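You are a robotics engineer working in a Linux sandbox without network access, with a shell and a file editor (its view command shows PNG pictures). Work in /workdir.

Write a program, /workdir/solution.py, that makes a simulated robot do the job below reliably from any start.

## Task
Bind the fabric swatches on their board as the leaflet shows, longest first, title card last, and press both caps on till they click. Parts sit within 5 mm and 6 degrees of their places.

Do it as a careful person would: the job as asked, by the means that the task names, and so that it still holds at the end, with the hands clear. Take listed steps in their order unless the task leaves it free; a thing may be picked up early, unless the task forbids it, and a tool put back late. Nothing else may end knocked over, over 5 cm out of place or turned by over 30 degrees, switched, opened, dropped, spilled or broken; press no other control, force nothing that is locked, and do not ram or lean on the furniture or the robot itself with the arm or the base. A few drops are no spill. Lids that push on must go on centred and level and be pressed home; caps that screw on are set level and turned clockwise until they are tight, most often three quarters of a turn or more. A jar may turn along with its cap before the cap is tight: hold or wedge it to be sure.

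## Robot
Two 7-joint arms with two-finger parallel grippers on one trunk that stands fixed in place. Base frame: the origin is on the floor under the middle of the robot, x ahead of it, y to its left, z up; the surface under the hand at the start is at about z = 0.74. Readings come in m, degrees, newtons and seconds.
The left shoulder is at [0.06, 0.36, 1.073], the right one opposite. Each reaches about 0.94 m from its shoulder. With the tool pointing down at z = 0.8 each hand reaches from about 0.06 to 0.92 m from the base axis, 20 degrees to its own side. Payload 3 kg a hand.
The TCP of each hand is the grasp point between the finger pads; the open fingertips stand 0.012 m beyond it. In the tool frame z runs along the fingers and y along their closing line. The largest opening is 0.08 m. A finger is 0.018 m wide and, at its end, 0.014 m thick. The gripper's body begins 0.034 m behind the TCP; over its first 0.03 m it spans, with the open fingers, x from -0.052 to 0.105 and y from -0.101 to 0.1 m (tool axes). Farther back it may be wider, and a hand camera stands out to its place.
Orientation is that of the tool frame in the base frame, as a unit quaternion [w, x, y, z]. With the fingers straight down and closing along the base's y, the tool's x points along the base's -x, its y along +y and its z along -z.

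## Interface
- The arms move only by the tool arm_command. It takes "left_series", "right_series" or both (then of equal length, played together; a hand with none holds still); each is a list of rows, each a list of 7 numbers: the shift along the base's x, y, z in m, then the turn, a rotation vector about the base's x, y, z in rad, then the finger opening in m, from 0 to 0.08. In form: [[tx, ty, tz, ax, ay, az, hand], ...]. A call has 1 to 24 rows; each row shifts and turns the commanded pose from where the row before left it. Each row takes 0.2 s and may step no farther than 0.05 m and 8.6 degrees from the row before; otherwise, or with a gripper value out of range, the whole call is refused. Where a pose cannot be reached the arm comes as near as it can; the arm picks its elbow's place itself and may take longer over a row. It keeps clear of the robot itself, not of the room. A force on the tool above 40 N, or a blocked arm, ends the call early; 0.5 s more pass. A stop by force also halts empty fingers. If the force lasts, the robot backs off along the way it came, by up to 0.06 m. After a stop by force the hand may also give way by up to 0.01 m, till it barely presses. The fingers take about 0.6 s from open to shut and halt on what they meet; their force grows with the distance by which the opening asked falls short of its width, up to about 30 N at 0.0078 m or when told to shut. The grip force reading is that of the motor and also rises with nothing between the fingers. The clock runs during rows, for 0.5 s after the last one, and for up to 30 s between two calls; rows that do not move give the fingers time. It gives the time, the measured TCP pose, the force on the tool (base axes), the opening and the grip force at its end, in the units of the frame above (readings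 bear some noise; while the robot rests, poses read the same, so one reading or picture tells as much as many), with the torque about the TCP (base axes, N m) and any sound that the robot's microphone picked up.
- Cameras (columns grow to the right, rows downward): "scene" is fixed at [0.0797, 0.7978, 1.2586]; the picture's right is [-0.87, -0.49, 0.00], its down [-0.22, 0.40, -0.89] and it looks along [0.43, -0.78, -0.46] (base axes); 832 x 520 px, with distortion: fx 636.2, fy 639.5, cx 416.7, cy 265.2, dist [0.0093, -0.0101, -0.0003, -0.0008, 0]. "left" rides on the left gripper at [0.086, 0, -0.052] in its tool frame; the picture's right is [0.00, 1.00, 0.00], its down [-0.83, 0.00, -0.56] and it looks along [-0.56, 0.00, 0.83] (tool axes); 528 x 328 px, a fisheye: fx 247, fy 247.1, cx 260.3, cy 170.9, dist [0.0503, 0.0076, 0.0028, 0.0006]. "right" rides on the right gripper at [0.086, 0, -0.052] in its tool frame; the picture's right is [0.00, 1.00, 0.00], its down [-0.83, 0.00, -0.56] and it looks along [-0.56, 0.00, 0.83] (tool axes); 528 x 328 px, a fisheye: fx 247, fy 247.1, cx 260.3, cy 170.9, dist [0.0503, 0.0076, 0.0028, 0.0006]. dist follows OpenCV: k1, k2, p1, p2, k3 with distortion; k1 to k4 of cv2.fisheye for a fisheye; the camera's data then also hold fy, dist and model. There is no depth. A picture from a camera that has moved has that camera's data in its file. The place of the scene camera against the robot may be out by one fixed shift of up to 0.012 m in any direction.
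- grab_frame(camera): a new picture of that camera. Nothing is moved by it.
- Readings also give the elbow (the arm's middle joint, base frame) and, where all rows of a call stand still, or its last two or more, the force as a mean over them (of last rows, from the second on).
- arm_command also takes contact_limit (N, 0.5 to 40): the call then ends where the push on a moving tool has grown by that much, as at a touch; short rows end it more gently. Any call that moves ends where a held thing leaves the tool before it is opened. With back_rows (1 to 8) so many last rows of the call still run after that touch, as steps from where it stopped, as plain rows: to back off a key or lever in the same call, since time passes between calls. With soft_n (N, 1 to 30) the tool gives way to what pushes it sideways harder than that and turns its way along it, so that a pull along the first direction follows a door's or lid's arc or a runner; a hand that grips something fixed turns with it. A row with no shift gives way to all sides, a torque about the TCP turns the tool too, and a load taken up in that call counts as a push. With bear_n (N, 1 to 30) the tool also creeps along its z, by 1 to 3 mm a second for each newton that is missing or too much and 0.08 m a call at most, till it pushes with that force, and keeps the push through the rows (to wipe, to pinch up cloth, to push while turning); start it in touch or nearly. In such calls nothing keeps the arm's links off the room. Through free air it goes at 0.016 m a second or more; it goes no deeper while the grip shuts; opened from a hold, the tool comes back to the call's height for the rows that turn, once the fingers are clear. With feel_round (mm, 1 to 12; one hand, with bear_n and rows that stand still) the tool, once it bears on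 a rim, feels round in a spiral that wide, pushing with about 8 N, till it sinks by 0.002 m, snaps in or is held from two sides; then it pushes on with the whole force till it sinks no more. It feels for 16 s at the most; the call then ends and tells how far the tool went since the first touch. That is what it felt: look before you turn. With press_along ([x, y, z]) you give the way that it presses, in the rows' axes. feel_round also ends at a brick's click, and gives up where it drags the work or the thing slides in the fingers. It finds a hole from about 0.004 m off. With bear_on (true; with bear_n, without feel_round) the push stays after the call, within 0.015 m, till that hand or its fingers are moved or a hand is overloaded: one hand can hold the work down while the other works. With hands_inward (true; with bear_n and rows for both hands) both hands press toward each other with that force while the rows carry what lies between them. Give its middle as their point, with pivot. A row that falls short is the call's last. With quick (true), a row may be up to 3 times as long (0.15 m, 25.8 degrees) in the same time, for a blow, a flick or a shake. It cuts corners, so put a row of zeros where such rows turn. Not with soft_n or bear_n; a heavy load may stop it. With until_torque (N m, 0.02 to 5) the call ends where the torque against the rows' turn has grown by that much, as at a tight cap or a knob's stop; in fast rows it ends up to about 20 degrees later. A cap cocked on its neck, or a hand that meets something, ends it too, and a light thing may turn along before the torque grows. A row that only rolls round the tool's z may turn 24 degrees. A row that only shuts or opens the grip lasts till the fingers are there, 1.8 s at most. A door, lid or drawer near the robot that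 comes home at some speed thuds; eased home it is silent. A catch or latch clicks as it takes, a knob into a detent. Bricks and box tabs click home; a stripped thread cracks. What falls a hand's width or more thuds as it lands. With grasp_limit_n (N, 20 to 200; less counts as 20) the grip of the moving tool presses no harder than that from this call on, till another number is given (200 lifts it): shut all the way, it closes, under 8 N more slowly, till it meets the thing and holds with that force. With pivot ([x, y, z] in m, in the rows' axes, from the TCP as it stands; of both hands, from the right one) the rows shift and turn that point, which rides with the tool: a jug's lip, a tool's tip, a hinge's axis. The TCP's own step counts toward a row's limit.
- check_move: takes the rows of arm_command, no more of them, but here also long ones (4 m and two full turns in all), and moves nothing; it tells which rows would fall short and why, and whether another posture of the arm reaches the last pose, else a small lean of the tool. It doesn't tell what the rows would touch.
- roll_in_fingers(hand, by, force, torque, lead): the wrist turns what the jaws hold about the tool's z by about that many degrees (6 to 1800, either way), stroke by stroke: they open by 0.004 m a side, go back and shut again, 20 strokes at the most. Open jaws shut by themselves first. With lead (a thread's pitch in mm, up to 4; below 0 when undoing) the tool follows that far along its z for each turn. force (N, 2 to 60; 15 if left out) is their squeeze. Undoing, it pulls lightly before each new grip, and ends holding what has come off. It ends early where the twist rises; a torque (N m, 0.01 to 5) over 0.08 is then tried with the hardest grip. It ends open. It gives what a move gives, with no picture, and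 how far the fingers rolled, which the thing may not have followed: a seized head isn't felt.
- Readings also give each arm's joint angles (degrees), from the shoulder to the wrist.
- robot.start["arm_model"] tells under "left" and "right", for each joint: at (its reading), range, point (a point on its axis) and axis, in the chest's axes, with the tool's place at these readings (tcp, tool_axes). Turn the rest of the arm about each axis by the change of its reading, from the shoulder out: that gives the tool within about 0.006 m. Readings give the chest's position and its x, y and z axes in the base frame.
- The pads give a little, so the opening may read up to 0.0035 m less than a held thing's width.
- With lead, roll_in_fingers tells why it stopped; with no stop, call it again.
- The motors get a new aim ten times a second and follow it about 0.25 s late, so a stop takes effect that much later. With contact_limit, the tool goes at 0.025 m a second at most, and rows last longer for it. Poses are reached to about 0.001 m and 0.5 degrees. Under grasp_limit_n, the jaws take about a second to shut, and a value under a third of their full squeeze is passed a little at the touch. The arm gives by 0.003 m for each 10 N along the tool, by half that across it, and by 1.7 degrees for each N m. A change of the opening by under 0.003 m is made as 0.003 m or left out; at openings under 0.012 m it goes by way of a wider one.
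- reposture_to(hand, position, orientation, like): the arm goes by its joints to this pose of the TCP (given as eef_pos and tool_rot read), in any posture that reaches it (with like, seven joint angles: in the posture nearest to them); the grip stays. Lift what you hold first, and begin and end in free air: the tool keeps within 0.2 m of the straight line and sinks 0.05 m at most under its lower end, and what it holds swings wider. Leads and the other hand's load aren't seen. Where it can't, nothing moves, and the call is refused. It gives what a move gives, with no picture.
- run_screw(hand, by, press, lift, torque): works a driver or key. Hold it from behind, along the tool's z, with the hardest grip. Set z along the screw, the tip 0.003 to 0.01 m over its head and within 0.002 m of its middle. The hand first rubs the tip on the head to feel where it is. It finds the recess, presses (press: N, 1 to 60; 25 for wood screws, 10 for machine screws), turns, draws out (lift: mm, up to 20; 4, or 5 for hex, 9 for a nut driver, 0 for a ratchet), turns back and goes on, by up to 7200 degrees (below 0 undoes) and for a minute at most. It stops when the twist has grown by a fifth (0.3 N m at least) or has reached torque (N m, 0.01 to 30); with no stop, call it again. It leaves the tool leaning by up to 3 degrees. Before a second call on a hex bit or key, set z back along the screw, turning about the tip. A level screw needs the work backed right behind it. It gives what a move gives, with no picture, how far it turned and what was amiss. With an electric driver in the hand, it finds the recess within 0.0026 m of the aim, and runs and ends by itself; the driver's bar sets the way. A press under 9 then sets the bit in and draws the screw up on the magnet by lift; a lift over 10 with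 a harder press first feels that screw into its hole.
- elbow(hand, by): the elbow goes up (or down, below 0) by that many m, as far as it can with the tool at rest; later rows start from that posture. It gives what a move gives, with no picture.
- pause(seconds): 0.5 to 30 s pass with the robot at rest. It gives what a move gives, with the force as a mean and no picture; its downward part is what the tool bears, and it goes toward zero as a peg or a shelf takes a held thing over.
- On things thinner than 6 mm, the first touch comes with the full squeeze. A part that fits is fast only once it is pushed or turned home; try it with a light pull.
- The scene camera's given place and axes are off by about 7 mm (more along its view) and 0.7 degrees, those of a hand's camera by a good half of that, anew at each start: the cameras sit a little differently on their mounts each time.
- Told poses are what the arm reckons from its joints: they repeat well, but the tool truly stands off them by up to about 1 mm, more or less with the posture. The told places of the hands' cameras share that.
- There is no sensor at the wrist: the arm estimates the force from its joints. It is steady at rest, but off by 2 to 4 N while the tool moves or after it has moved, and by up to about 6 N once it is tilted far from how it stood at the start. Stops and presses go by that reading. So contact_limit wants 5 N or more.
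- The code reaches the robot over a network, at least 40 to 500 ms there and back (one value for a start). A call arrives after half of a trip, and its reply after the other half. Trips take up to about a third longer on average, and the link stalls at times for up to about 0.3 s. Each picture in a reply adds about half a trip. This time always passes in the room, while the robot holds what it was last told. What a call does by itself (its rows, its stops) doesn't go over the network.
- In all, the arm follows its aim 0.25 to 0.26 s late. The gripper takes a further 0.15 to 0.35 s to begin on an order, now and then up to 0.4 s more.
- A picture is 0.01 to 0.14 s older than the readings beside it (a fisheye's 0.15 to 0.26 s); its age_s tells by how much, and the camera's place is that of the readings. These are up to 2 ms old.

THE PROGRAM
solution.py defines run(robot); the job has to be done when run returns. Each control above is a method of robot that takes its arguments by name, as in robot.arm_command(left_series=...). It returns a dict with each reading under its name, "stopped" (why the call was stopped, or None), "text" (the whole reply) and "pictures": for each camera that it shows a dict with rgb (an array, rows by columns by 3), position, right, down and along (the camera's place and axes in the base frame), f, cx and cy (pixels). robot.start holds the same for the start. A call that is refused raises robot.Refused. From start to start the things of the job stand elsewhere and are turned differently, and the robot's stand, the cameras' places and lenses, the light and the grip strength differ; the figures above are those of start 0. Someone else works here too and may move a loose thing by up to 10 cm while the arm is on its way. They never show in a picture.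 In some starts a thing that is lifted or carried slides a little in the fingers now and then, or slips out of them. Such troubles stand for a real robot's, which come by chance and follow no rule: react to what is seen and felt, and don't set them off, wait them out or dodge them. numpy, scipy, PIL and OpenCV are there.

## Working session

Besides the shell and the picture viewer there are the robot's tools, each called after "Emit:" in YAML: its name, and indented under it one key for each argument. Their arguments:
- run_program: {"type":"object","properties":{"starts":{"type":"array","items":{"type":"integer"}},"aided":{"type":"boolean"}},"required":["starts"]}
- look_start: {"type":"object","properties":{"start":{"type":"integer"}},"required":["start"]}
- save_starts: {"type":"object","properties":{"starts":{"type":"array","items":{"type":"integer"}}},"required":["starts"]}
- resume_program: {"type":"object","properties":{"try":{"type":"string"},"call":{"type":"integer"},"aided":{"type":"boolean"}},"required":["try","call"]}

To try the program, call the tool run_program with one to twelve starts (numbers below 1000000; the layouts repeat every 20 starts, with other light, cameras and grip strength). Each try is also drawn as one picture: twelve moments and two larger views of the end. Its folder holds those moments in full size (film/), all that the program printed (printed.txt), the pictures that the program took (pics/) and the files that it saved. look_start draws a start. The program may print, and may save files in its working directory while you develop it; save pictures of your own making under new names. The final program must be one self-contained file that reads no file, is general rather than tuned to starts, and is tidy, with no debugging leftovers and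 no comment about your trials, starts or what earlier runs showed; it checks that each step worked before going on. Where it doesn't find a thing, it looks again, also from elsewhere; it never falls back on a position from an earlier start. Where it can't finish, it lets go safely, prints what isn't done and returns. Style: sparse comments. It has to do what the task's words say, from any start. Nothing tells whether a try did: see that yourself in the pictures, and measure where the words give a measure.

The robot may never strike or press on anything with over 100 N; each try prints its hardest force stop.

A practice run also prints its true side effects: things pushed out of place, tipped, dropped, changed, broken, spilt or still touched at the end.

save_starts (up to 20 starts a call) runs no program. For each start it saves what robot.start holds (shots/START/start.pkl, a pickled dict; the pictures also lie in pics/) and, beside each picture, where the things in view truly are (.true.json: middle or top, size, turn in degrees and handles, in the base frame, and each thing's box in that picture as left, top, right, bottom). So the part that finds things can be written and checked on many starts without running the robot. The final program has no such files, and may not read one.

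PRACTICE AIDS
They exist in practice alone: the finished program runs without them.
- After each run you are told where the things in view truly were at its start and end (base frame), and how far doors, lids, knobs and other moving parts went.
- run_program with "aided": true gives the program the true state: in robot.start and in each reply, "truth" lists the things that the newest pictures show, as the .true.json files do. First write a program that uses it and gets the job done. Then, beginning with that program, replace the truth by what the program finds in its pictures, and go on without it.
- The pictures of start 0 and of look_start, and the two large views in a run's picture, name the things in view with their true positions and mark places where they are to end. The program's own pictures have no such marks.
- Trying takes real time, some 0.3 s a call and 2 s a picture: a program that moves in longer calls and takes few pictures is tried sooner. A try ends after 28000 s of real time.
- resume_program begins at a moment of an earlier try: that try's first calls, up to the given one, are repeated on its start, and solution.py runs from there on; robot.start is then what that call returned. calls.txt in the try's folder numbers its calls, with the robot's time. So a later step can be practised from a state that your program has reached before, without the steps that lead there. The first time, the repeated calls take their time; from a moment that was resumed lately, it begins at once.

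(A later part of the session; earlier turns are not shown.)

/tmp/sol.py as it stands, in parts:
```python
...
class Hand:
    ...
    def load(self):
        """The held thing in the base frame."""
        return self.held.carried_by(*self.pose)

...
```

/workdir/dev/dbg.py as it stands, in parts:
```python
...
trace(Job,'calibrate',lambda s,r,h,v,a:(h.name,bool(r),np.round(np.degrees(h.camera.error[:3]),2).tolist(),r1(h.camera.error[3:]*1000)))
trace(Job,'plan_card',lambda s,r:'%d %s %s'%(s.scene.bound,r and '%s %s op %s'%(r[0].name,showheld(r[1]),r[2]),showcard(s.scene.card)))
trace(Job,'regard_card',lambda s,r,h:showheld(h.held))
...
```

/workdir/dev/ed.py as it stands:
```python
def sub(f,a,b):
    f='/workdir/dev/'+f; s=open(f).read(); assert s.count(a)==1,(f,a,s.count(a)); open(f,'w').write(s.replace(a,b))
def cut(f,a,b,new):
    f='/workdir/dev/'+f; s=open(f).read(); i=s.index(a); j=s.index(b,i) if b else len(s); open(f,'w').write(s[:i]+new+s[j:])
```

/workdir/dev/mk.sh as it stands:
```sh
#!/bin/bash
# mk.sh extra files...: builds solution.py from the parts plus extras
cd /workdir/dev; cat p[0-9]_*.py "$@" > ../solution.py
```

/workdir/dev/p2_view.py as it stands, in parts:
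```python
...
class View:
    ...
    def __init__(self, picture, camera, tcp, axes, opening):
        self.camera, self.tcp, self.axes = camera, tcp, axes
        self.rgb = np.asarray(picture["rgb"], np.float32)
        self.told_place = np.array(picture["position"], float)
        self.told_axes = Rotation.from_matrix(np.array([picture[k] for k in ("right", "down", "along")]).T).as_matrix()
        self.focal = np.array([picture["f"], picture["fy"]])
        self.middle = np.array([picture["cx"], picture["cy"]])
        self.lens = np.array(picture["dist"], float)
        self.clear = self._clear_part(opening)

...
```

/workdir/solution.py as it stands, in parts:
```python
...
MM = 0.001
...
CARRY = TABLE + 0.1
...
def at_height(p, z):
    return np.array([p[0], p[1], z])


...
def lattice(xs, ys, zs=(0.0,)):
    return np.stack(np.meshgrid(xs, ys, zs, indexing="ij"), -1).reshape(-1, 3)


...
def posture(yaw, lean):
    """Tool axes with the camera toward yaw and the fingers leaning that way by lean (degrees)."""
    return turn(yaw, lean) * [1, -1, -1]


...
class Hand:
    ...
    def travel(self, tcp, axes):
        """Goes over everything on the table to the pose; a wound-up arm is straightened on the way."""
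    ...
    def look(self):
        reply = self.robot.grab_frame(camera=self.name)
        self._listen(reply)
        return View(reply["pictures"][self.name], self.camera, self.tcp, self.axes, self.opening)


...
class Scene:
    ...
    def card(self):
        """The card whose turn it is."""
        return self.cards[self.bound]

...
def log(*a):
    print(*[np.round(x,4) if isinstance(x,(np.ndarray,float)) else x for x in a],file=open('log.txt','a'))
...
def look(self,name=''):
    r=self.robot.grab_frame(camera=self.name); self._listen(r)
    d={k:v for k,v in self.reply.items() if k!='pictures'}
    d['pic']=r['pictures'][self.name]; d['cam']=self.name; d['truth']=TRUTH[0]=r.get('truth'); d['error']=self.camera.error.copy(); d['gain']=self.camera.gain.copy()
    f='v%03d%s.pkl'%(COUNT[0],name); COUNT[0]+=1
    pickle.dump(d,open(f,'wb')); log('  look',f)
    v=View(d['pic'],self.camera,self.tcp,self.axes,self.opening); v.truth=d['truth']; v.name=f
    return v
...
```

Emit:
run_program:
  starts: [86]
  aided: true

```text
start 86: the program ran to its end; ended at 145 s after 72 calls; force stops 0; side effects: none; picture: runs/033_start86/film.png
truly, at the start (base frame, m): swatch board middle [0.598, 0.021, 0.771], turned -82.0 degrees; fabric swatch middle [0.601, -0.223, 0.753], turned -81.0 degrees; fabric swatch middle [0.645, 0.295, 0.753], turned -93.0 degrees; fabric swatch middle [0.636, 0.121, 0.753], turned -93.0 degrees; fabric swatch middle [0.629, -0.395, 0.753], turned -81.0 degrees; fabric swatch middle [0.65, 0.382, 0.753], turned -93.0 degrees; fabric swatch middle [0.587, -0.137, 0.753], turned -81.0 degrees; fabric swatch middle [0.641, 0.208, 0.753], turned -93.0 degrees; title card middle [0.615, -0.309, 0.753], turned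 -81.0 degrees; brass cap middle [0.475, -0.059, 0.748], turned -105.0 degrees; brass cap middle [0.46, 0.12, 0.748], turned -145.0 degrees; card rest middle [0.608, -0.266, 0.745], turned -81.0 degrees; card rest middle [0.643, 0.252, 0.745], turned -93.0 degrees; swatch leaflet middle [0.843, 0.098, 0.873], turned -89.0 degrees
truly, at the end (base frame, m): swatch board middle [0.599, 0.017, 0.771], turned -82.0 degrees; fabric swatch middle [0.595, 0.017, 0.754], turned -82.0 degrees; fabric swatch middle [0.441, -0.277, 0.742], turned -79.0 degrees; fabric swatch middle [0.636, 0.121, 0.753], turned -93.0 degrees; fabric swatch middle [0.629, -0.395, 0.753], turned -81.0 degrees; fabric swatch middle [0.65, 0.382, 0.753], turned -93.0 degrees; fabric swatch middle [0.587, -0.137, 0.753], turned -81.0 degrees; fabric swatch middle [0.641, 0.208, 0.753], turned -93.0 degrees; title card middle [0.615, -0.309, 0.753], turned -81.0 degrees; brass cap middle [0.475, -0.059, 0.748], turned -105.0 degrees; brass cap middle [0.46, 0.12, 0.748], turned -145.0 degrees; card rest middle [0.608, -0.266, 0.745], turned -81.0 degrees; card rest middle [0.643, 0.252, 0.745], turned -93.0 degrees; mitten pack middle [0.59, -0.78, 0.748], turned -4.0 degrees; folded bib middle [0.45, -0.78, 0.748], turned 3.0 degrees; swatch leaflet middle [0.843, 0.098, 0.873], turned -89.0 degrees
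Not done: forced give-up; 1 of 8 cards and 0 of 2 caps are on.
```

```bash
cd /workdir/dev && ./mk.sh && cd .. && wc solution.py && python - <<'EOF'
import ast,re,collections
s=open('/workdir/solution.py').read(); t=ast.parse(s)
names=collections.Counter(re.findall(r'[A-Za-z_]\w*',s))
defs=[n.name for n in ast.walk(t) if isinstance(n,(ast.FunctionDef,ast.ClassDef))]
consts=[x.id for n in t.body if isinstance(n,ast.Assign) for tg in n.targets for x in ast.walk(tg) if isinstance(x,ast.Name)]
print('unused',[d for d in defs+consts if names[d]<2])
for f in ast.walk(t):
    if isinstance(f,ast.FunctionDef):
        st={x.id for x in ast.walk(f) if isinstance(x,ast.Name) and isinstance(x.ctx,ast.Store)}|{a.arg for a in f.args.args}
        ld={x.id for x in ast.walk(f) if isinstance(x,ast.Name) and isinstance(x.ctx,ast.Load)}
        u=st-ld-{'_','self'}
        if u: print(f.name,u)
print([w for w in ('open(','truth','pickle','log(','import os','debug') if w in s.replace('np.log(','')])
print([l for l in s.split('\n') if '#' in l])
EOF
sed -n '/^# -* the job/,/^    def board_poses/p' solution.py
```

```text
 1841 10983 89107 solution.py
unused ['run']
[]
["# A cap's profile as (height over its middle, radius), and the height of its middle when it is home.", '# ---------------------------------------------------------------- pictures', '# ---------------------------------------------------------------- cards', '        # An edge point fixes the card only across the plane through the edge and the camera.', '# ---------------------------------------------------------------- posts and caps', '# ---------------------------------------------------------------- moving', "# Boxes round the hand's body, its camera and the wrist (tool frame).", '# ----------------------------------------------------------------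 the scene', '# ---------------------------------------------------------------- the job', '    # ------------------------------------------------------------ looking', '    # ------------------------------------------------------------ making room for a good hold', '    # ------------------------------------------------------------ cards', '    # ------------------------------------------------------------ caps', '                # The fingers have centred the cap sideways; its height is set so that this picture agrees lengthwise.']
# ---------------------------------------------------------------- the job

TRIES = 32
GAP = 1.1 * MM
BITE = 3.4 * MM
DETOUR = 12.0
TIP_OVER = 103
OVERVIEWS = (0.46, 0.1), (0.46, 0.34), (0.64, 0.32), (0.63, 0.08)
MORE_OVERVIEWS = (0.42, 0.03), (0.54, 0.18), (0.5, 0.44), (0.7, 0.42), (0.72, 0.2), (0.56, 0.0)
SEARCH_GRID = lattice([0.43, 0.61, 0.79], [-0.42, -0.25, -0.08, 0.09, 0.26, 0.43])


class Stuck(Exception):
    pass


class Job:
    def __init__(self, robot):
        self.hands = [Hand(robot, "left"), Hand(robot, "right")]
        self.scene = Scene()
        self.setbacks, self.dead_ends, self.chance = 0, [], np.random.default_rng(0)

    def make_room(self, hand):
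        for other in self.hands:
            if other is not hand:
                other.park()
        if hand.wound_up and not hand.held:
            hand.park(straighten=True)

    def descend(self, hand, tcp, axes):
        """Lowers the empty hand and tells whether it got there; what it meets instead counts as an obstacle."""
        there = hand.lower(tcp, axes)
        if hand.stopped and not there:
            self.scene.felt = np.vstack([self.scene.felt, hand.soles()])
        return there

    def cheapest(self, options, judge):
        """Cost and outcome of the best option; after setbacks the costs are blurred, so that other ways get a turn."""
        blur, best = 0.6 * np.clip(self.setbacks - 1, 0, 4), (np.inf, None)
        options = [(cost + blur * self.chance.random(), rest) for cost, *rest in options]
        for cost, option in sorted(options, key=lambda option: option[0]):
            if cost >= best[0]:
                break
            extra, outcome = judge(*option)
            if cost + extra < best[0]:
                best = cost + extra, outcome
        return best

    # ------------------------------------------------------------ looking

    def overview(self, hand, x, y, z=0.93):
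        hand.travel([x, y, z], posture(180, 0))
        return hand.look()

    def calibrate(self, hand, views, attempt):
        """Looks at one card from several sides to learn how the camera sits on the hand."""
        cards = [card for view in views for card in cards_on_rests(view)]
        if not cards:
            return False
        card = min(cards, key=lambda card: apart(card.place, [0.65, (0.25, 0.1, 0.4)[attempt] * hand.side]))
        for yaw, lean, back, z in ((180, 0, -0.03, 0.0), (90, 10, 0.03, 0.0), (10, 20, 0.06, 0.03), (10, 20, 0.0, 0.0)):
            yaw *= hand.side
            tcp = at_height(card.place, CARRY + z - 0.01) - back * turn(yaw)[:, 0] - [0.03 * (lean == 10), 0, 0]
            hand.travel([min(tcp[0], 0.74), *tcp[1:]], posture(yaw, lean))
            views.append(hand.look())
        for _ in range(2):
            hand.camera.sightings = group_sightings(views)
            miss = hand.camera.calibrate()
        sides = [np.ptp([hand.winding(view.axes) for view, _, _ in group]) for group in hand.camera.sightings]
        return miss < 1.5 * MM and max(sides, default=0) > 80

    def survey(self):
        scene, views, sightings = self.scene, [], []
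        for hand in self.hands:
            if views:
                self.make_room(hand)
            for attempt in range(3):
                own = [self.overview(hand, x, y * hand.side) for x, y in OVERVIEWS]
                for view in own:
                    hand.camera.learn_cast(view)
                if self.calibrate(hand, own, attempt):
                    break
            views += own
        more = [(hand, x, y * hand.side) for hand in self.hands[::-1] for x, y in MORE_OVERVIEWS]
        fresh = list(views)
        while True:
            for view in fresh:
                sightings += cards_on_rests(view)
                board = find_board(view, 0)
                if board and (not board.stands_like(scene.board) or board.grain < 1.3 * scene.board.grain):
                    scene.board = board
            ranked = rank_cards(sightings)
            if ranked and scene.board:
                break
            if not more:
                raise Stuck("the board was not found" if ranked else "not all of the cards were found")
            hand, x, y = more.pop(0)
            self.make_room(hand)
            fresh = [self.overview(hand, x, y, 0.9)]
            views += fresh
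        scene.lay_out(*ranked)
        for view in views:
            scene.note_caps(view)
        scene.leaflet = max([scene.leaflet] + [cap.place[0] + CAP_R + 12 * MM for cap in scene.caps])
        for hand in self.hands:
            hand.leaflet = scene.leaflet

    def look_at(self, point, height=CARRY - 5 * MM, slant=0.0, hand=None):
        """A picture from above the point, by the nearer hand or by the given one, which then keeps its posture."""
        if hand:
            postures = [hand.axes]
        else:
            hand = self.hands[int(point[1] < 0)]
            postures = [posture(heading(point - hand.shoulder) + 10 * hand.side, lean) for lean in (20, 12, 4, -4, -12)]
        self.make_room(hand)
        poses = [hand.drawn_in(*hand.lookout(point, axes, height, slant)) for axes in postures]
        hand.travel(*max(poses, key=lambda pose: min(hand.slack(pose), 0.04)))
        return hand.look()

    def views_around(self, near, hand=None):
        """Pictures from above a place, then from all round it and, with empty hands, from all over the table."""
        spots = [near + step for step in np.vstack([[0, 0, 0], 0.09 * circle(5)])]
        if not hand:
            spots += sorted(SEARCH_GRID, key=lambda spot: apart(spot, near))
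        for x, y, _ in spots:
            yield self.look_at(np.array([np.clip(x, 0.42, self.scene.leaflet - 0.04), y, ON_REST]), 0.89, hand=hand)

    def seek_board(self, hand):
        """Looks for the board with the loaded hand; failing that, puts the load down and searches the table."""
        scene, old = self.scene, self.scene.board
        for searcher in (hand, None):
            for view in self.views_around(old.place, searcher):
                scene.note_board(view.without(hand.load.corners()) if hand.held else view)
                if scene.board is not old:
                    return
            self.put_down(hand)
        raise Stuck("the board was not found again")

    # ------------------------------------------------------------ making room for a good hold

    def put_down(self, hand):
        """Lays what the hand holds on an open spot of the table; a face-down card is stood on end there to tip over."""
        if not hand.held:
            return
        held, around = hand.held, self.scene.obstacles()
        lean = np.clip(lean_of(held.axes.T), -26, 47)
        tipping = held.face_down and lean > 37
        aim = self.scene.board.yaw + 180 * tipping

        def judge(spot, yaw):
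            axes = posture(yaw, lean)
            lying = held.carried_by(spot, axes)
            if tipping:
                axes = posture(yaw, lean - TIP_OVER)
                spot = lying.skin().mean(0) - (held.length / 2 - 0.015) * turn(yaw)[:, 0]
            depth = TABLE - held.carried_by(spot, axes).corners()[:, 2].min()
            tcp = spot + (max(depth, landing((spot, axes), (0, 0), NOTHING)) + 1.5 * MM) * UP
            cost = strain(hand.slack((tcp, axes), (at_height(tcp, tcp[2] + 0.08), axes)))
            if cost == np.inf or lying.corners()[:, 0].min() < OPEN_TABLE[0, 0] - 0.05:
                return np.inf, None
            cost += abs(wrap(lying.yaw - aim)) / 60 * isinstance(held, Card)
            cost += 6 * ramp(-lying.gaps(around).min(), -0.04, 0)
            return cost + 6 * (landing((tcp, axes), (0, held.width + 0.025), around) > 0), (tcp, axes)

        spots = lattice(*(np.arange(low, high, 0.02) for low, high in OPEN_TABLE.T), [TABLE])
        spots = spots[cKDTree(around[:, :2]).query(spots[:, :2])[0] > 0.045]
        winding = hand.winding(hand.axes)
        options = [((apart(spot, hand.tcp) + apart(spot, MID_TABLE)) / 0.3 + abs(yaw - winding) / 400, spot, yaw)
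                   for spot in spots for yaw in hand.side * np.arange(-30, 270, 20)]
        _, pose = self.cheapest(options, judge)
        if pose and hand.travel(pose[0] + 0.08 * UP, pose[1]):
            hand.lower(*pose)
        elif hand.held:
            hand.lower(at_height(hand.tcp, TABLE + 0.018), hand.axes)
        tipping = tipping and hand.held
        hand.set_grip(held.width + 0.012)
        if tipping:
            hand.move(hand.tcp - 0.04 * hand.axes[:, 2] + 0.04 * UP, step=0.01, contact_limit=9)
        hand.rise()

    def plan_shove(self, thing):
        """The hand, its pose and its step, and whether the thing is drawn by its top rather than pushed by its edge."""
        scene, skin = self.scene, thing.skin()
        around, fixed = scene.obstacles(but=[thing]), scene.obstacles(but=scene.caps)
        self.dead_ends.append(skin.mean(0))
        low_side = 0.4 * skin.mean(0) + 0.6 * skin[skin[:, 2] < skin[:, 2].min() + 2 * MM].mean(0)
        propped = thing.corners()[:, 2].min() > TABLE + 3 * MM

        def judge(hand, axes, step, drawn):
            way = step / np.linalg.norm(step)
            rim = skin[skin @ way < (skin @ way).min() + 3 * MM]
            tcp = low_side if drawn else rim.mean(0) - (0.017 + 0.005 * abs(way @ axes[:, 1])) * way
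            ends = [(at_height(end, z), axes) for end in (tcp, tcp + step) for z in (ON_REST, CARRY)]
            cost = strain(hand.slack(*ends))
            if cost == np.inf:
                return cost, None
            lift = GAP + max(landing((tcp + share * step, axes), (0, 0.008), fixed if share else around)
                             for share in np.linspace(0, 1, 7))
            if drawn:
                top = landing((tcp, axes), (0, 0), skin)
                works, lift = top > lift, top
            else:
                bite = np.percentile(rim[:, 2], 60) - (tcp[2] + lift - finger_depth(axes))
                works, step = bite > 2.5 * MM, step + 0.008 * way
            return (cost if works else np.inf), (hand, tcp + lift * UP, axes, step, drawn)

        options = []
        for cost, step in scene.ways_out(thing, self.dead_ends):
            yaw, askew = heading(step), abs(np.sin(np.radians(2 * (heading(step) - thing.yaw))))
            options += [(cost + extra + abs(lean) / 15 - hand.side * thing.place[1],
                         hand, posture(yaw + flip, lean), step, drawn)
                        for hand in self.hands for flip in range(0, 360, 90) for lean in (0, 18, -18, 36)
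                        for drawn, extra in ((False, 3 * askew + flip % 180 / 90), (True, 2 + 8 * propped))]
        return self.cheapest(options, judge)[1]

    def shove(self, thing):
        """Slides a thing that the fingers can't get round toward the open; returns where it should be then."""
        plan = self.plan_shove(thing)
        if not plan:
            return thing.place
        hand, tcp, axes, step, drawn = plan
        self.make_room(hand)
        hand.grip = 0.0
        above = at_height(tcp, max(CARRY, tcp[2] + 0.02))
        if hand.travel(above, axes) and hand.move(tcp + 0.015 * UP, contact_limit=9):
            if drawn:
                hand.move(tcp - 0.008 * UP, step=2 * MM, contact_limit=6)
                hand.move(hand.tcp + step, step=5 * MM, bear_n=6)
            elif self.descend(hand, tcp, axes):
                hand.move(hand.tcp + step, step=7 * MM, contact_limit=9)
        near = thing.place + (hand.tcp - tcp) * [1, 1, 0]
        if apart(near, thing.place) > 0.01:
            self.scene.felt = NOTHING
        hand.rise()
        hand.set_grip(0.07)
        return near

    # ------------------------------------------------------------ cards

    def seek_card(self, near):
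        scene = self.scene
        for view in self.views_around(near):
            if scene.note_card_home(view):
                return
            scene.note_board(view)
            if scene.note_cards(view):
                scene.note_cards(self.look_at(scene.card.points([-0.01, 0, 0])))
                return
        raise Stuck(f"card {scene.bound + 1} was not found again")

    def board_poses(self, held):
```

```bash
cd /workdir/dev && python - <<'EOF'
from ed import *
cut('p7_job.py','TRIES = 32','class Stuck','''TRIES = 32
# Clearance under the fingertips, and the least they must reach down a card's edge.
GAP, BITE = 1.1 * MM, 3.4 * MM
# The cost of having to lay a thing down and take it anew, and the swing (degrees) that makes a card tip over.
DETOUR, TIP_OVER = 12.0, 103
OVERVIEWS = (0.46, 0.1), (0.46, 0.34), (0.64, 0.32), (0.63, 0.08)
MORE_OVERVIEWS = (0.42, 0.03), (0.54, 0.18), (0.5, 0.44), (0.7, 0.42), (0.72, 0.2), (0.56, 0.0)
SIDE_VIEWS = (180, 0, -0.03, 0, 0), (90, 10, -0.03, -0.03, 0), (10, 20, -0.06, -0.01, 0.03), (10, 20, 0, 0, 0)
SEARCH_GRID = lattice([0.43, 0.61, 0.79], [-0.42, -0.25, -0.08, 0.09, 0.26, 0.43])


''')
cut('p7_job.py','        for yaw, lean, back, z in','            views.append(hand.look())','''        for yaw, lean, x, y, z in SIDE_VIEWS:
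            tcp = at_height(card.place, CARRY - 0.01) + [x, y * hand.side, z]
            hand.travel([min(tcp[0], 0.74), *tcp[1:]], posture(yaw * hand.side, lean))
''')
EOF
./mk.sh && mkdir -p ../keep/v8 && cp p*.py ../keep/v8/ && cp ../solution.py ../keep/v8/solution_clean.py && python -c "import sys; sys.path.insert(0,'/workdir'); import solution" && awk 'length>120' ../solution.py | wc -l; rm -rf /workdir/__pycache__
```

```text
0
```

Emit:
run_program:
  starts: [100,101,102,103,104,105,106,107,108,109]

```text
start 100: the program ran to its end; ended at 716 s after 424 calls; force stops 0; side effects: none; picture: runs/034_start100/film.png
truly, at the start (base frame, m): swatch board middle [0.464, -0.126, 0.771], turned 93.0 degrees; fabric swatch middle [0.673, -0.176, 0.753], turned -84.0 degrees; fabric swatch middle [0.514, 0.301, 0.753], turned -72.0 degrees; fabric swatch middle [0.568, 0.135, 0.753], turned -72.0 degrees; fabric swatch middle [0.691, -0.35, 0.753], turned -84.0 degrees; fabric swatch middle [0.487, 0.383, 0.753], turned -72.0 degrees; fabric swatch middle [0.664, -0.09, 0.753], turned -84.0 degrees; fabric swatch middle [0.541, 0.218, 0.753], turned -72.0 degrees; title card middle [0.682, -0.263, 0.753], turned -84.0 degrees; brass cap middle [0.696, 0.055, 0.748], turned -76.0 degrees; brass cap middle [0.69, 0.005, 0.748], turned -61.0 degrees; card rest middle [0.528, 0.259, 0.745], turned -72.0 degrees; swatch leaflet middle [0.869, 0.093, 0.873], turned -91.0 degrees; card rest middle [0.677, -0.22, 0.745], turned -84.0 degrees
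truly, at the end (base frame, m): swatch board middle [0.465, -0.127, 0.771], turned 93.0 degrees; fabric swatch middle [0.469, -0.126, 0.754], turned 93.0 degrees; fabric swatch middle [0.461, -0.128, 0.759], turned 93.0 degrees; fabric swatch middle [0.454, -0.128, 0.764], turned 93.0 degrees; fabric swatch middle [0.446, -0.128, 0.769], turned 93.0 degrees; fabric swatch middle [0.439, -0.127, 0.774], turned 93.0 degrees; fabric swatch middle [0.431, -0.129, 0.779], turned 93.0 degrees; fabric swatch middle [0.423, -0.128, 0.784], turned 93.0 degrees; title card middle [0.417, -0.129, 0.789], turned 93.0 degrees; brass cap middle [0.397, -0.114, 0.8], turned -169.0 degrees; brass cap middle [0.398, -0.146, 0.8], turned -130.0 degrees; card rest middle [0.528, 0.259, 0.745], turned -72.0 degrees; card rest middle [0.677, -0.22, 0.745], turned -84.0 degrees; mitten pack middle [0.59, -0.78, 0.748], turned -4.0 degrees; folded bib middle [0.45, -0.78, 0.748], turned 3.0 degrees
Done: all cards are bound and both caps are on.

start 101: the program ran to its end; ended at 1047 s after 528 calls; force stops 5, the hardest at 40 N; side effects: none; picture: runs/034_start101/film.png
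truly, at the start (base frame, m): swatch board middle [0.678, 0.0, 0.771], turned -90.0 degrees; fabric swatch middle [0.58, -0.214, 0.753], turned -79.0 degrees; fabric swatch middle [0.591, 0.302, 0.753], turned -102.0 degrees; fabric swatch middle [0.554, 0.132, 0.753], turned -102.0 degrees; fabric swatch middle [0.614, -0.384, 0.753], turned -79.0 degrees; fabric swatch middle [0.609, 0.387, 0.753], turned -102.0 degrees; fabric swatch middle [0.563, -0.128, 0.753], turned -79.0 degrees; fabric swatch middle [0.572, 0.217, 0.753], turned -102.0 degrees; title card middle [0.597, -0.299, 0.753], turned -79.0 degrees; brass cap middle [0.514, -0.043, 0.748], turned -96.0 degrees; brass cap middle [0.537, -0.001, 0.748], turned -144.0 degrees; card rest middle [0.589, -0.256, 0.745], turned -79.0 degrees; card rest middle [0.582, 0.26, 0.745], turned -102.0 degrees; swatch leaflet middle [0.925, -0.029, 0.873], turned -81.0 degrees
truly, at the end (base frame, m): swatch board middle [0.678, 0.0, 0.771], turned -90.0 degrees; fabric swatch middle [0.675, 0.0, 0.754], turned -90.0 degrees; fabric swatch middle [0.682, 0.0, 0.759], turned -90.0 degrees; fabric swatch middle [0.69, 0.0, 0.764], turned -90.0 degrees; fabric swatch middle [0.697, 0.0, 0.769], turned -90.0 degrees; fabric swatch middle [0.704, 0.001, 0.774], turned -90.0 degrees; fabric swatch middle [0.712, 0.0, 0.779], turned -90.0 degrees; fabric swatch middle [0.719, 0.001, 0.784], turned -91.0 degrees; title card middle [0.671, -0.241, 0.745], turned -77.0 degrees; brass cap middle [0.514, -0.043, 0.748], turned -96.0 degrees; brass cap middle [0.537, -0.001, 0.748], turned -144.0 degrees; card rest middle [0.582, 0.26, 0.745], turned -102.0 degrees; card rest middle [0.631, -0.25, 0.745], turned -77.0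 degrees; mitten pack middle [0.64, -0.78, 0.748], turned -4.0 degrees; folded bib middle [0.5, -0.78, 0.748], turned 3.0 degrees
Not done: card 8 could not be put on the posts; 7 of 8 cards and 0 of 2 caps are on.

start 102: the program ran to its end; ended at 553 s after 319 calls; force stops 0; side effects: none; picture: runs/034_start102/film.png
truly, at the start (base frame, m): swatch board middle [0.631, 0.067, 0.771], turned -88.0 degrees; fabric swatch middle [0.658, -0.126, 0.753], turned -90.0 degrees; fabric swatch middle [0.535, 0.416, 0.753], turned -101.0 degrees; fabric swatch middle [0.502, 0.245, 0.753], turned -101.0 degrees; fabric swatch middle [0.657, -0.3, 0.753], turned -90.0 degrees; fabric swatch middle [0.552, 0.501, 0.753], turned -101.0 degrees; fabric swatch middle [0.659, -0.039, 0.753], turned -90.0 degrees; fabric swatch middle [0.518, 0.33, 0.753], turned -101.0 degrees; title card middle [0.658, -0.213, 0.753], turned -90.0 degrees; brass cap middle [0.502, 0.096, 0.748], turned -57.0 degrees; brass cap middle [0.471, -0.175, 0.748], turned -2.0 degrees; card rest middle [0.527, 0.373, 0.745], turned -101.0 degrees; card rest middle [0.658, -0.169, 0.745], turned -90.0 degrees; swatch leaflet middle [0.905, 0.212, 0.873], turned -87.0 degrees
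truly, at the end (base frame, m): swatch board middle [0.632, 0.067, 0.771], turned -88.0 degrees; fabric swatch middle [0.629, 0.066, 0.754], turned -87.0 degrees; fabric swatch middle [0.636, 0.066, 0.759], turned -87.0 degrees; fabric swatch middle [0.643, 0.068, 0.764], turned -88.0 degrees; fabric swatch middle [0.651, 0.069, 0.769], turned -88.0 degrees; fabric swatch middle [0.658, 0.068, 0.774], turned -87.0 degrees; fabric swatch middle [0.666, 0.068, 0.779], turned -88.0 degrees; fabric swatch middle [0.673, 0.068, 0.784], turned -87.0 degrees; title card middle [0.681, 0.069, 0.789], turned -87.0 degrees; brass cap middle [0.699, 0.086, 0.8], turned -31.0 degrees; brass cap middle [0.7, 0.054, 0.8], turned 66.0 degrees; card rest middle [0.527, 0.373, 0.745], turned -101.0 degrees; mitten pack middle [0.59, -0.68, 0.748], turned -4.0 degrees; folded bib middle [0.45, -0.68, 0.748], turned 3.0 degrees; card rest middle [0.658, -0.169, 0.745], turned -90.0 degrees; teal mailer left inner wall middle [0.488, -0.786, 0.741], turned to 0.0 degrees (shut 90.0, open 0.0)
truly, parts that move: teal mailer left inner wall turns from 90 (shut) to 0 (open) degrees: 0 at the start, 0 to 0 on the way, 0 at the end
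Done: all cards are bound and both caps are on.

start 103: the program ran to its end; ended at 407 s after 289 calls; force stops 0; side effects: none; picture: runs/034_start103/film.png
truly, at the start (base frame, m): swatch board middle [0.624, -0.007, 0.771], turned -76.0 degrees; fabric swatch middle [0.636, -0.214, 0.753], turned -89.0 degrees; fabric swatch middle [0.605, 0.275, 0.753], turned -96.0 degrees; fabric swatch middle [0.586, 0.102, 0.753], turned -96.0 degrees; fabric swatch middle [0.64, -0.388, 0.753], turned -89.0 degrees; fabric swatch middle [0.614, 0.362, 0.753], turned -96.0 degrees; fabric swatch middle [0.634, -0.127, 0.753], turned -89.0 degrees; fabric swatch middle [0.595, 0.189, 0.753], turned -96.0 degrees; title card middle [0.638, -0.301, 0.753], turned -89.0 degrees; brass cap middle [0.436, 0.235, 0.748], turned -121.0 degrees; brass cap middle [0.494, -0.28, 0.748], turned 31.0 degrees; card rest middle [0.6, 0.232, 0.745], turned -96.0 degrees; card rest middle [0.637, -0.258, 0.745], turned -89.0 degrees; swatch leaflet middle [0.861, -0.111, 0.873], turned -96.0 degrees
truly, at the end (base frame, m): swatch board middle [0.626, -0.006, 0.771], turned -76.0 degrees; fabric swatch middle [0.622, -0.006, 0.754], turned -77.0 degrees; fabric swatch middle [0.63, -0.006, 0.759], turned -76.0 degrees; fabric swatch middle [0.637, -0.004, 0.764], turned -76.0 degrees; fabric swatch middle [0.644, -0.002, 0.769], turned -76.0 degrees; fabric swatch middle [0.651, 0.0, 0.774], turned -76.0 degrees; fabric swatch middle [0.66, 0.002, 0.779], turned -76.0 degrees; fabric swatch middle [0.666, 0.003, 0.784], turned -76.0 degrees; title card middle [0.673, 0.006, 0.789], turned -76.0 degrees; brass cap middle [0.688, 0.025, 0.8], turned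 131.0 degrees; brass cap middle [0.695, -0.006, 0.8], turned 36.0 degrees; card rest middle [0.637, -0.258, 0.745], turned -89.0 degrees; card rest middle [0.6, 0.232, 0.745], turned -96.0 degrees; mitten pack middle [0.59, -0.78, 0.748], turned -4.0 degrees; folded bib middle [0.45, -0.78, 0.748], turned 3.0 degrees; swatch leaflet middle [0.861, -0.111, 0.873], turned -96.0 degrees
Done: all cards are bound and both caps are on.

start 104: the program ran to its end; ended at 523 s after 286 calls; force stops 0; side effects: none; picture: runs/034_start104/film.png
truly, at the start (base frame, m): swatch board middle [0.615, 0.049, 0.771], turned -87.0 degrees; fabric swatch middle [0.721, -0.126, 0.753], turned -91.0 degrees; fabric swatch middle [0.705, 0.37, 0.753], turned -84.0 degrees; fabric swatch middle [0.721, 0.197, 0.753], turned -84.0 degrees; fabric swatch middle [0.719, -0.3, 0.753], turned -91.0 degrees; fabric swatch middle [0.696, 0.457, 0.753], turned -84.0 degrees; fabric swatch middle [0.722, -0.039, 0.753], turned -91.0 degrees; fabric swatch middle [0.713, 0.283, 0.753], turned -84.0 degrees; title card middle [0.72, -0.213, 0.753], turned -91.0 degrees; brass cap middle [0.528, -0.079, 0.748], turned 5.0 degrees; brass cap middle [0.476, -0.036, 0.748], turned -89.0 degrees; card rest middle [0.721, -0.17, 0.745], turned -91.0 degrees; card rest middle [0.709, 0.327, 0.745], turned -84.0 degrees
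truly, at the end (base frame, m): swatch board middle [0.617, 0.049, 0.771], turned -87.0 degrees; fabric swatch middle [0.614, 0.049, 0.754], turned -87.0 degrees; fabric swatch middle [0.621, 0.05, 0.759], turned -87.0 degrees; fabric swatch middle [0.628, 0.05, 0.764], turned -87.0 degrees; fabric swatch middle [0.636, 0.051, 0.769], turned -87.0 degrees; fabric swatch middle [0.643, 0.052, 0.774], turned -89.0 degrees; fabric swatch middle [0.651, 0.051, 0.779], turned -87.0 degrees; fabric swatch middle [0.658, 0.052, 0.784], turned -86.0 degrees; title card middle [0.666, 0.052, 0.789], turned -86.0 degrees; brass cap middle [0.683, 0.069, 0.8], turned 32.0 degrees; brass cap middle [0.685, 0.037, 0.8], turned -60.0 degrees; card rest middle [0.709, 0.327, 0.745], turned -84.0 degrees; folded bib middle [0.55, -0.68, 0.748], turned 3.0 degrees; mitten pack middle [0.69, -0.68, 0.748], turned -4.0 degrees; card rest middle [0.721, -0.17, 0.745], turned -91.0 degrees; teal mailer left inner wall middle [0.588, -0.786, 0.741], turned to 0.0 degrees (shut 90.0, open 0.0)
truly, parts that move: teal mailer left inner wall turns from 90 (shut) to 0 (open) degrees: 0 at the start, 0 to 0 on the way, 0 at the end
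Done: all cards are bound and both caps are on.

start 105: the program ran to its end; ended at 440 s after 310 calls; force stops 0; side effects: none; picture: runs/034_start105/film.png
truly, at the start (base frame, m): swatch board middle [0.657, 0.012, 0.771], turned -91.0 degrees; fabric swatch middle [0.657, -0.194, 0.753], turned -85.0 degrees; fabric swatch middle [0.699, 0.298, 0.753], turned -91.0 degrees; fabric swatch middle [0.694, 0.124, 0.753], turned -91.0 degrees; fabric swatch middle [0.674, -0.367, 0.753], turned -85.0 degrees; fabric swatch middle [0.701, 0.385, 0.753], turned -91.0 degrees; fabric swatch middle [0.649, -0.108, 0.753], turned -85.0 degrees; fabric swatch middle [0.697, 0.211, 0.753], turned -91.0 degrees; title card middle [0.665, -0.281, 0.753], turned -85.0 degrees; brass cap middle [0.562, 0.249, 0.748], turned -3.0 degrees; brass cap middle [0.504, -0.073, 0.748], turned -156.0 degrees; card rest middle [0.698, 0.255, 0.745], turned -91.0 degrees; card rest middle [0.661, -0.237, 0.745], turned -85.0 degrees; swatch leaflet middle [0.93, -0.101, 0.873], turned -84.0 degrees
truly, at the end (base frame, m): swatch board middle [0.66, 0.012, 0.771], turned -90.0 degrees; fabric swatch middle [0.656, 0.012, 0.754], turned -90.0 degrees; fabric swatch middle [0.663, 0.012, 0.759], turned -90.0 degrees; fabric swatch middle [0.671, 0.012, 0.764], turned -90.0 degrees; fabric swatch middle [0.678, 0.012, 0.769], turned -90.0 degrees; fabric swatch middle [0.686, 0.012, 0.774], turned -90.0 degrees; fabric swatch middle [0.694, 0.012, 0.779], turned -90.0 degrees; fabric swatch middle [0.701, 0.012, 0.784], turned -90.0 degrees; title card middle [0.708, 0.012, 0.789], turned -90.0 degrees; brass cap middle [0.727, -0.004, 0.8],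 turned -60.0 degrees; brass cap middle [0.727, 0.028, 0.8], turned -127.0 degrees; card rest middle [0.661, -0.237, 0.745], turned -85.0 degrees; card rest middle [0.698, 0.254, 0.745], turned -91.0 degrees; mitten pack middle [0.64, -0.78, 0.748], turned -4.0 degrees; folded bib middle [0.5, -0.78, 0.748], turned 3.0 degrees
Done: all cards are bound and both caps are on.

start 106: the program ran to its end; ended at 431 s after 296 calls; force stops 0; side effects: none; picture: runs/034_start106/film.png
truly, at the start (base frame, m): swatch board middle [0.598, 0.021, 0.771], turned -82.0 degrees; fabric swatch middle [0.601, -0.223, 0.753], turned -81.0 degrees; fabric swatch middle [0.645, 0.295, 0.753], turned -93.0 degrees; fabric swatch middle [0.636, 0.121, 0.753], turned -93.0 degrees; fabric swatch middle [0.629, -0.395, 0.753], turned -81.0 degrees; fabric swatch middle [0.65, 0.382, 0.753], turned -93.0 degrees; fabric swatch middle [0.587, -0.137, 0.753], turned -81.0 degrees; fabric swatch middle [0.641, 0.208, 0.753], turned -93.0 degrees; title card middle [0.615, -0.309, 0.753], turned -81.0 degrees; brass cap middle [0.475, -0.059, 0.748], turned -105.0 degrees; brass cap middle [0.46, 0.12, 0.748], turned -145.0 degrees; card rest middle [0.643, 0.252, 0.745], turned -93.0 degrees; card rest middle [0.608, -0.266, 0.745], turned -81.0 degrees; swatch leaflet middle [0.843, 0.098, 0.873], turned -89.0 degrees
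truly, at the end (base frame, m): swatch board middle [0.599, 0.021, 0.771], turned -82.0 degrees; fabric swatch middle [0.595, 0.02, 0.754], turned -82.0 degrees; fabric swatch middle [0.603, 0.021, 0.759], turned -82.0 degrees; fabric swatch middle [0.611, 0.022, 0.764], turned -81.0 degrees; fabric swatch middle [0.618, 0.023, 0.769], turned -82.0 degrees; fabric swatch middle [0.625, 0.024, 0.774], turned -81.0 degrees; fabric swatch middle [0.634, 0.026, 0.779], turned -82.0 degrees; fabric swatch middle [0.641, 0.027, 0.784], turned -82.0 degrees; title card middle [0.648, 0.028, 0.789], turned -81.0 degrees; brass cap middle [0.664, 0.046, 0.8], turned -79.0 degrees; brass cap middle [0.668, 0.015, 0.8], turned -175.0 degrees; card rest middle [0.608, -0.266, 0.745], turned -81.0 degrees; card rest middle [0.643, 0.252, 0.745], turned -93.0 degrees; mitten pack middle [0.59, -0.78, 0.748], turned -4.0 degrees; folded bib middle [0.45, -0.78, 0.748], turned 3.0 degrees; swatch leaflet middle [0.843, 0.098, 0.873], turned -89.0 degrees
Done: all cards are bound and both caps are on.

start 107: the program ran to its end; ended at 406 s after 287 calls; force stops 0; side effects: none; picture: runs/034_start107/film.png
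truly, at the start (base frame, m): swatch board middle [0.625, 0.07, 0.771], turned -93.0 degrees; fabric swatch middle [0.656, -0.175, 0.753], turned -80.0 degrees; fabric swatch middle [0.644, 0.35, 0.753], turned -103.0 degrees; fabric swatch middle [0.603, 0.181, 0.753], turned -103.0 degrees; fabric swatch middle [0.686, -0.346, 0.753], turned -80.0 degrees; fabric swatch middle [0.664, 0.435, 0.753], turned -103.0 degrees; fabric swatch middle [0.641, -0.089, 0.753], turned -80.0 degrees; fabric swatch middle [0.624, 0.265, 0.753], turned -103.0 degrees; title card middle [0.671, -0.261, 0.753], turned -80.0 degrees; brass cap middle [0.42, -0.003, 0.748], turned -173.0 degrees; brass cap middle [0.611, 0.001, 0.748], turned 154.0 degrees; card rest middle [0.663, -0.218, 0.745], turned -80.0 degrees; card rest middle [0.634, 0.308, 0.745], turned -103.0 degrees
truly, at the end (base frame, m): swatch board middle [0.626, 0.072, 0.771], turned -93.0 degrees; fabric swatch middle [0.623, 0.072, 0.754], turned -94.0 degrees; fabric swatch middle [0.63, 0.072, 0.759], turned -94.0 degrees; fabric swatch middle [0.638, 0.072, 0.764], turned -94.0 degrees; fabric swatch middle [0.645, 0.071, 0.769], turned -94.0 degrees; fabric swatch middle [0.653, 0.071, 0.774], turned -94.0 degrees; fabric swatch middle [0.661, 0.07, 0.779], turned -94.0 degrees; fabric swatch middle [0.667, 0.069, 0.784], turned -94.0 degrees; title card middle [0.675, 0.069, 0.789], turned -93.0 degrees; brass cap middle [0.693, 0.052, 0.8], turned -120.0 degrees; brass cap middle [0.694, 0.084, 0.8], turned 149.0 degrees; card rest middle [0.634, 0.308, 0.745], turned -103.0 degrees; card rest middle [0.663, -0.218, 0.745], turned -80.0 degrees; mitten pack middle [0.59, -0.73, 0.748], turned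 -4.0 degrees; folded bib middle [0.45, -0.73, 0.748], turned 3.0 degrees; teal mailer left inner wall middle [0.488, -0.836, 0.741], turned to 0.0 degrees (shut 90.0, open 0.0)
truly, parts that move: teal mailer left inner wall turns from 90 (shut) to 0 (open) degrees: 0 at the start, 0 to 0 on the way, 0 at the end
Done: all cards are bound and both caps are on.

start 108: the program ran to its end; ended at 506 s after 357 calls; force stops 0; side effects: none; picture: runs/034_start108/film.png
truly, at the start (base frame, m): swatch board middle [0.676, 0.111, 0.771], turned -97.0 degrees; fabric swatch middle [0.634, -0.122, 0.753], turned -84.0 degrees; fabric swatch middle [0.714, 0.429, 0.753], turned -74.0 degrees; fabric swatch middle [0.763, 0.262, 0.753], turned -74.0 degrees; fabric swatch middle [0.654, -0.295, 0.753], turned -84.0 degrees; fabric swatch middle [0.69, 0.512, 0.753], turned -74.0 degrees; fabric swatch middle [0.625, -0.036, 0.753], turned -84.0 degrees; fabric swatch middle [0.739, 0.345, 0.753], turned -74.0 degrees; title card middle [0.644, -0.208, 0.753], turned -84.0 degrees; brass cap middle [0.515, 0.123, 0.748], turned 83.0 degrees; brass cap middle [0.794, -0.124, 0.748], turned -140.0 degrees; card rest middle [0.639, -0.165, 0.745], turned -84.0 degrees; card rest middle [0.727, 0.387, 0.745], turned -74.0 degrees; swatch leaflet middle [0.976, 0.102, 0.873], turned -91.0 degrees
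truly, at the end (base frame, m): swatch board middle [0.677, 0.113, 0.771], turned -96.0 degrees; fabric swatch middle [0.673, 0.114, 0.754], turned -96.0 degrees; fabric swatch middle [0.681, 0.113, 0.759], turned -96.0 degrees; fabric swatch middle [0.689, 0.111, 0.764], turned -96.0 degrees; fabric swatch middle [0.696, 0.11, 0.769], turned -96.0 degrees; fabric swatch middle [0.703, 0.108, 0.774], turned -95.0 degrees; fabric swatch middle [0.71, 0.108, 0.779], turned -95.0 degrees; fabric swatch middle [0.718, 0.108, 0.784], turned -95.0 degrees; title card middle [0.726, 0.108, 0.789], turned -96.0 degrees; brass cap middle [0.746, 0.121, 0.8], turned 17.0 degrees; brass cap middle [0.742, 0.089, 0.8], turned -102.0 degrees; card rest middle [0.727, 0.387, 0.745], turned -74.0 degrees; mitten pack middle [0.64, -0.68, 0.748], turned -4.0 degrees; folded bib middle [0.5, -0.68, 0.748], turned 3.0 degrees; card rest middle [0.639, -0.165, 0.745], turned -84.0 degrees; teal mailer left inner wall middle [0.538, -0.786, 0.741], turned to 0.0 degrees (shut 90.0, open 0.0)
truly, parts that move: teal mailer left inner wall turns from 90 (shut) to 0 (open) degrees: 0 at the start, 0 to 0 on the way, 0 at the end
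Done: all cards are bound and both caps are on.

start 109: the program ran to its end; ended at 414 s after 266 calls; force stops 0; side effects: none; picture: runs/034_start109/film.png
truly, at the start (base frame, m): swatch board middle [0.718, 0.018, 0.771], turned -91.0 degrees; fabric swatch middle [0.671, -0.168, 0.753], turned -89.0 degrees; fabric swatch middle [0.673, 0.326, 0.753], turned -74.0 degrees; fabric swatch middle [0.722, 0.159, 0.753], turned -74.0 degrees; fabric swatch middle [0.672, -0.342, 0.753], turned -89.0 degrees; fabric swatch middle [0.648, 0.41, 0.753], turned -74.0 degrees; fabric swatch middle [0.67, -0.081, 0.753], turned -89.0 degrees; fabric swatch middle [0.697, 0.243, 0.753], turned -74.0 degrees; title card middle [0.672, -0.255, 0.753], turned -89.0 degrees; brass cap middle [0.812, -0.086, 0.748], turned 92.0 degrees; brass cap middle [0.542, -0.152, 0.748], turned 167.0 degrees; card rest middle [0.671, -0.211, 0.745], turned -89.0 degrees; card rest middle [0.685, 0.285, 0.745], turned -74.0 degrees
truly, at the end (base frame, m): swatch board middle [0.719, 0.018, 0.771], turned -91.0 degrees; fabric swatch middle [0.715, 0.019, 0.754], turned -91.0 degrees; fabric swatch middle [0.722, 0.018, 0.759], turned -91.0 degrees; fabric swatch middle [0.73, 0.018, 0.764], turned -91.0 degrees; fabric swatch middle [0.737, 0.018, 0.769], turned -91.0 degrees; fabric swatch middle [0.745, 0.018, 0.774], turned -91.0 degrees; fabric swatch middle [0.752, 0.018, 0.779], turned -91.0 degrees; fabric swatch middle [0.76, 0.018, 0.784], turned -91.0 degrees; title card middle [0.767, 0.018, 0.789], turned -91.0 degrees; brass cap middle [0.786, 0.033, 0.8], turned 170.0 degrees; brass cap middle [0.786, 0.001, 0.8], turned -116.0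 degrees; card rest middle [0.685, 0.285, 0.745], turned -74.0 degrees; card rest middle [0.671, -0.211, 0.745], turned -89.0 degrees; folded bib middle [0.55, -0.78, 0.748], turned 3.0 degrees; mitten pack middle [0.69, -0.78, 0.748], turned -4.0 degrees
Done: all cards are bound and both caps are on.
```

```bash
cd /workdir && ls runs/034_start101 && ls runs/034_start101/pics | wc -l && ls runs/034_start101/pics | sed -n 1,6p && head -c 900 runs/034_start101/calls.txt && echo && wc runs/034_start101/calls.txt
```

```text
calls.txt
film
film.png
pics
printed.txt
solution.py
292
000_left.json
000_left.png
000_right.json
000_right.png
000_scene.json
000_scene.png
1 2.5 s arm_command
2 2.7 s grab_frame
3 5.4 s arm_command
4 5.7 s grab_frame
5 8.0 s arm_command
6 8.2 s grab_frame
7 10.8 s arm_command
8 11.1 s grab_frame
9 15.0 s arm_command
10 15.2 s grab_frame
11 19.9 s arm_command
12 20.1 s grab_frame
13 23.9 s arm_command
14 24.1 s grab_frame
15 25.9 s arm_command
16 26.2 s grab_frame
17 32.6 s arm_command
18 35.1 s arm_command
19 35.4 s grab_frame
20 38.1 s arm_command
21 38.3 s grab_frame
22 40.5 s arm_command
23 40.8 s grab_frame
24 43.5 s arm_command
25 43.9 s grab_frame
26 47.3 s arm_command
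27 47.6 s grab_frame
28 52.2 s arm_command
29 52.4 s grab_frame
30 56.2 s arm_command
31 56.5 s grab_frame
32 58.3 s arm_command
33 58.8 s grab_frame
34 69.8 s arm_command
35 70.0 s grab_frame
36 73.4 s arm_command
37 73.6 s grab_frame
38 77.5 s arm_command
39 80.0 s arm_command
40 81.6 s arm_command
41 81.8 s grab_frame
42 84.8 s arm_command
43 85.1 s 
  528  2112 12383 runs/034_start101/calls.txt
```

View /workdir/runs/034_start101/film.png

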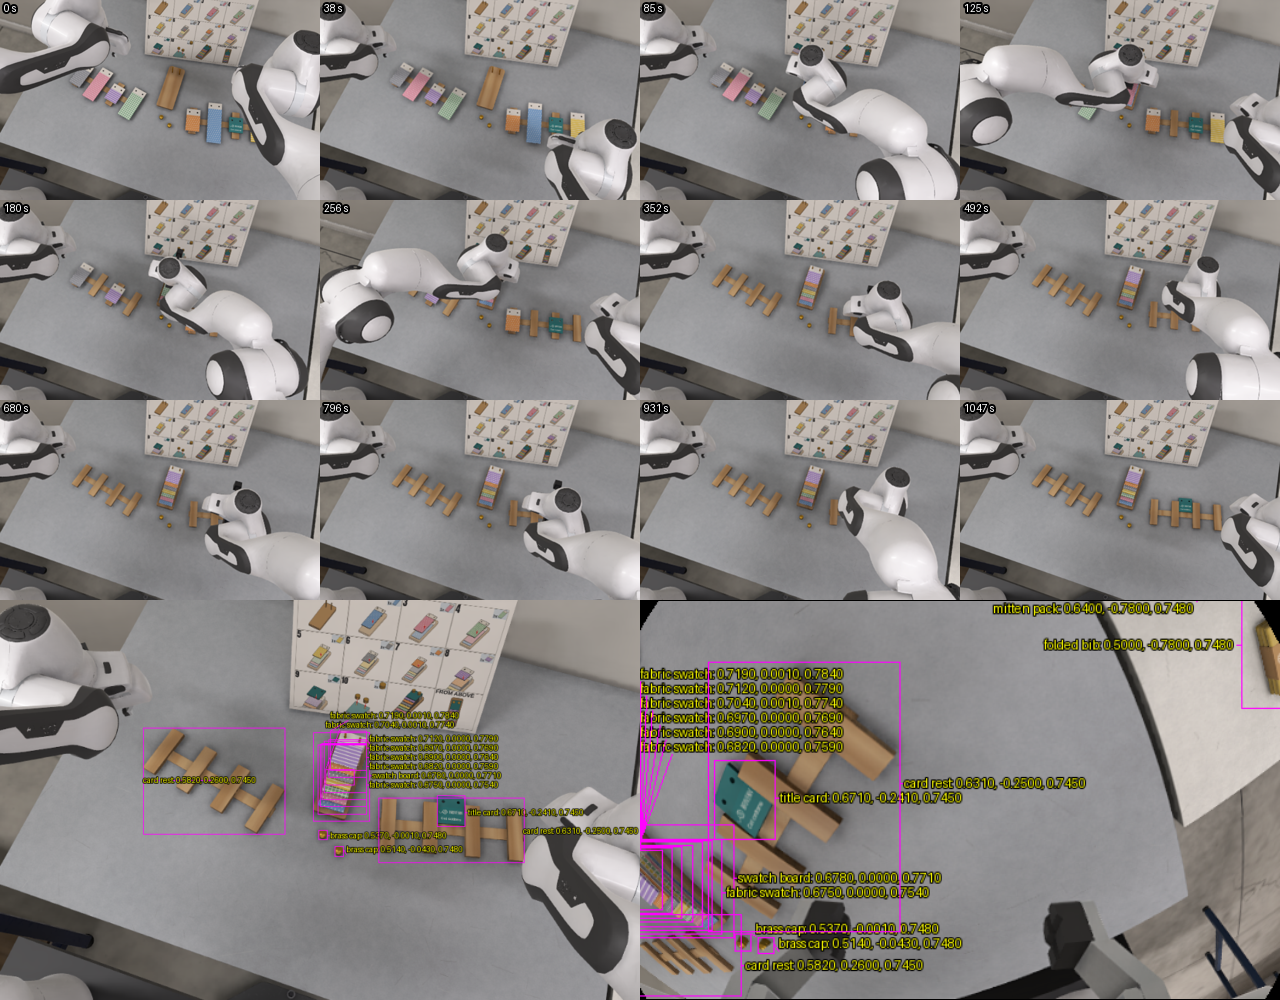

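```bash
cd /workdir && cat > /tmp/m2.py <<'EOF'
import sys,glob,json,cv2,numpy as np
# m2.py run cols i0 i1 step : montage of the program's own pictures
r,cols=sys.argv[1],int(sys.argv[2]); F=sorted(glob.glob('/workdir/runs/%s/pics/*.png'%r))[3:]
idx=eval(sys.argv[3]); ims=[]
for i in idx:
    im=cv2.imread(F[i]); j=json.load(open(F[i][:-4]+'.json'))
    cv2.putText(im,'%d %s %s'%(i,F[i].split('/')[-1][:-4],np.round(j['position'],3).tolist()),(4,16),0,0.5,(0,255,255),1)
    ims.append(cv2.resize(im,None,fx=float(sys.argv[4]) if len(sys.argv)>4 else 1,fy=float(sys.argv[4]) if len(sys.argv)>4 else 1,interpolation=cv2.INTER_AREA))
while len(ims)%cols: ims.append(ims[0]*0)
cv2.imwrite('/tmp/m.png',np.vstack([np.hstack(ims[i:i+cols]) for i in range(0,len(ims),cols)])); print(len(F))
EOF
awk '$4=="grab_frame"{n++; if(n>60 && n<100) printf "%d:%s(%s) ", n-1,$2,$1}' runs/034_start101/calls.txt; python /tmp/m2.py 034_start101 4 "range(66,90)" 0.75
```

```text
60:302.4(190) 61:305.7(192) 62:309.0(196) 63:311.1(198) 64:317.1(202) 65:325.0(205) 66:328.2(207) 67:335.7(211) 68:337.8(213) 69:340.1(215) 70:342.8(217) 71:359.8(225) 72:362.1(227) 73:395.8(237) 74:398.1(239) 75:426.0(249) 76:428.4(251) 77:450.0(259) 78:452.9(261) 79:456.4(263) 80:459.7(265) 81:462.8(267) 82:466.2(269) 83:472.2(273) 84:474.7(275) 85:503.5(285) 86:506.3(287) 87:509.5(289) 88:513.0(291) 89:519.3(295) 90:521.8(297) 91:547.5(306) 92:549.9(308) 93:575.5(317) 94:577.9(319) 95:603.4(328) 96:605.8(330) 97:631.3(339) 98:633.7(341) 143
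```

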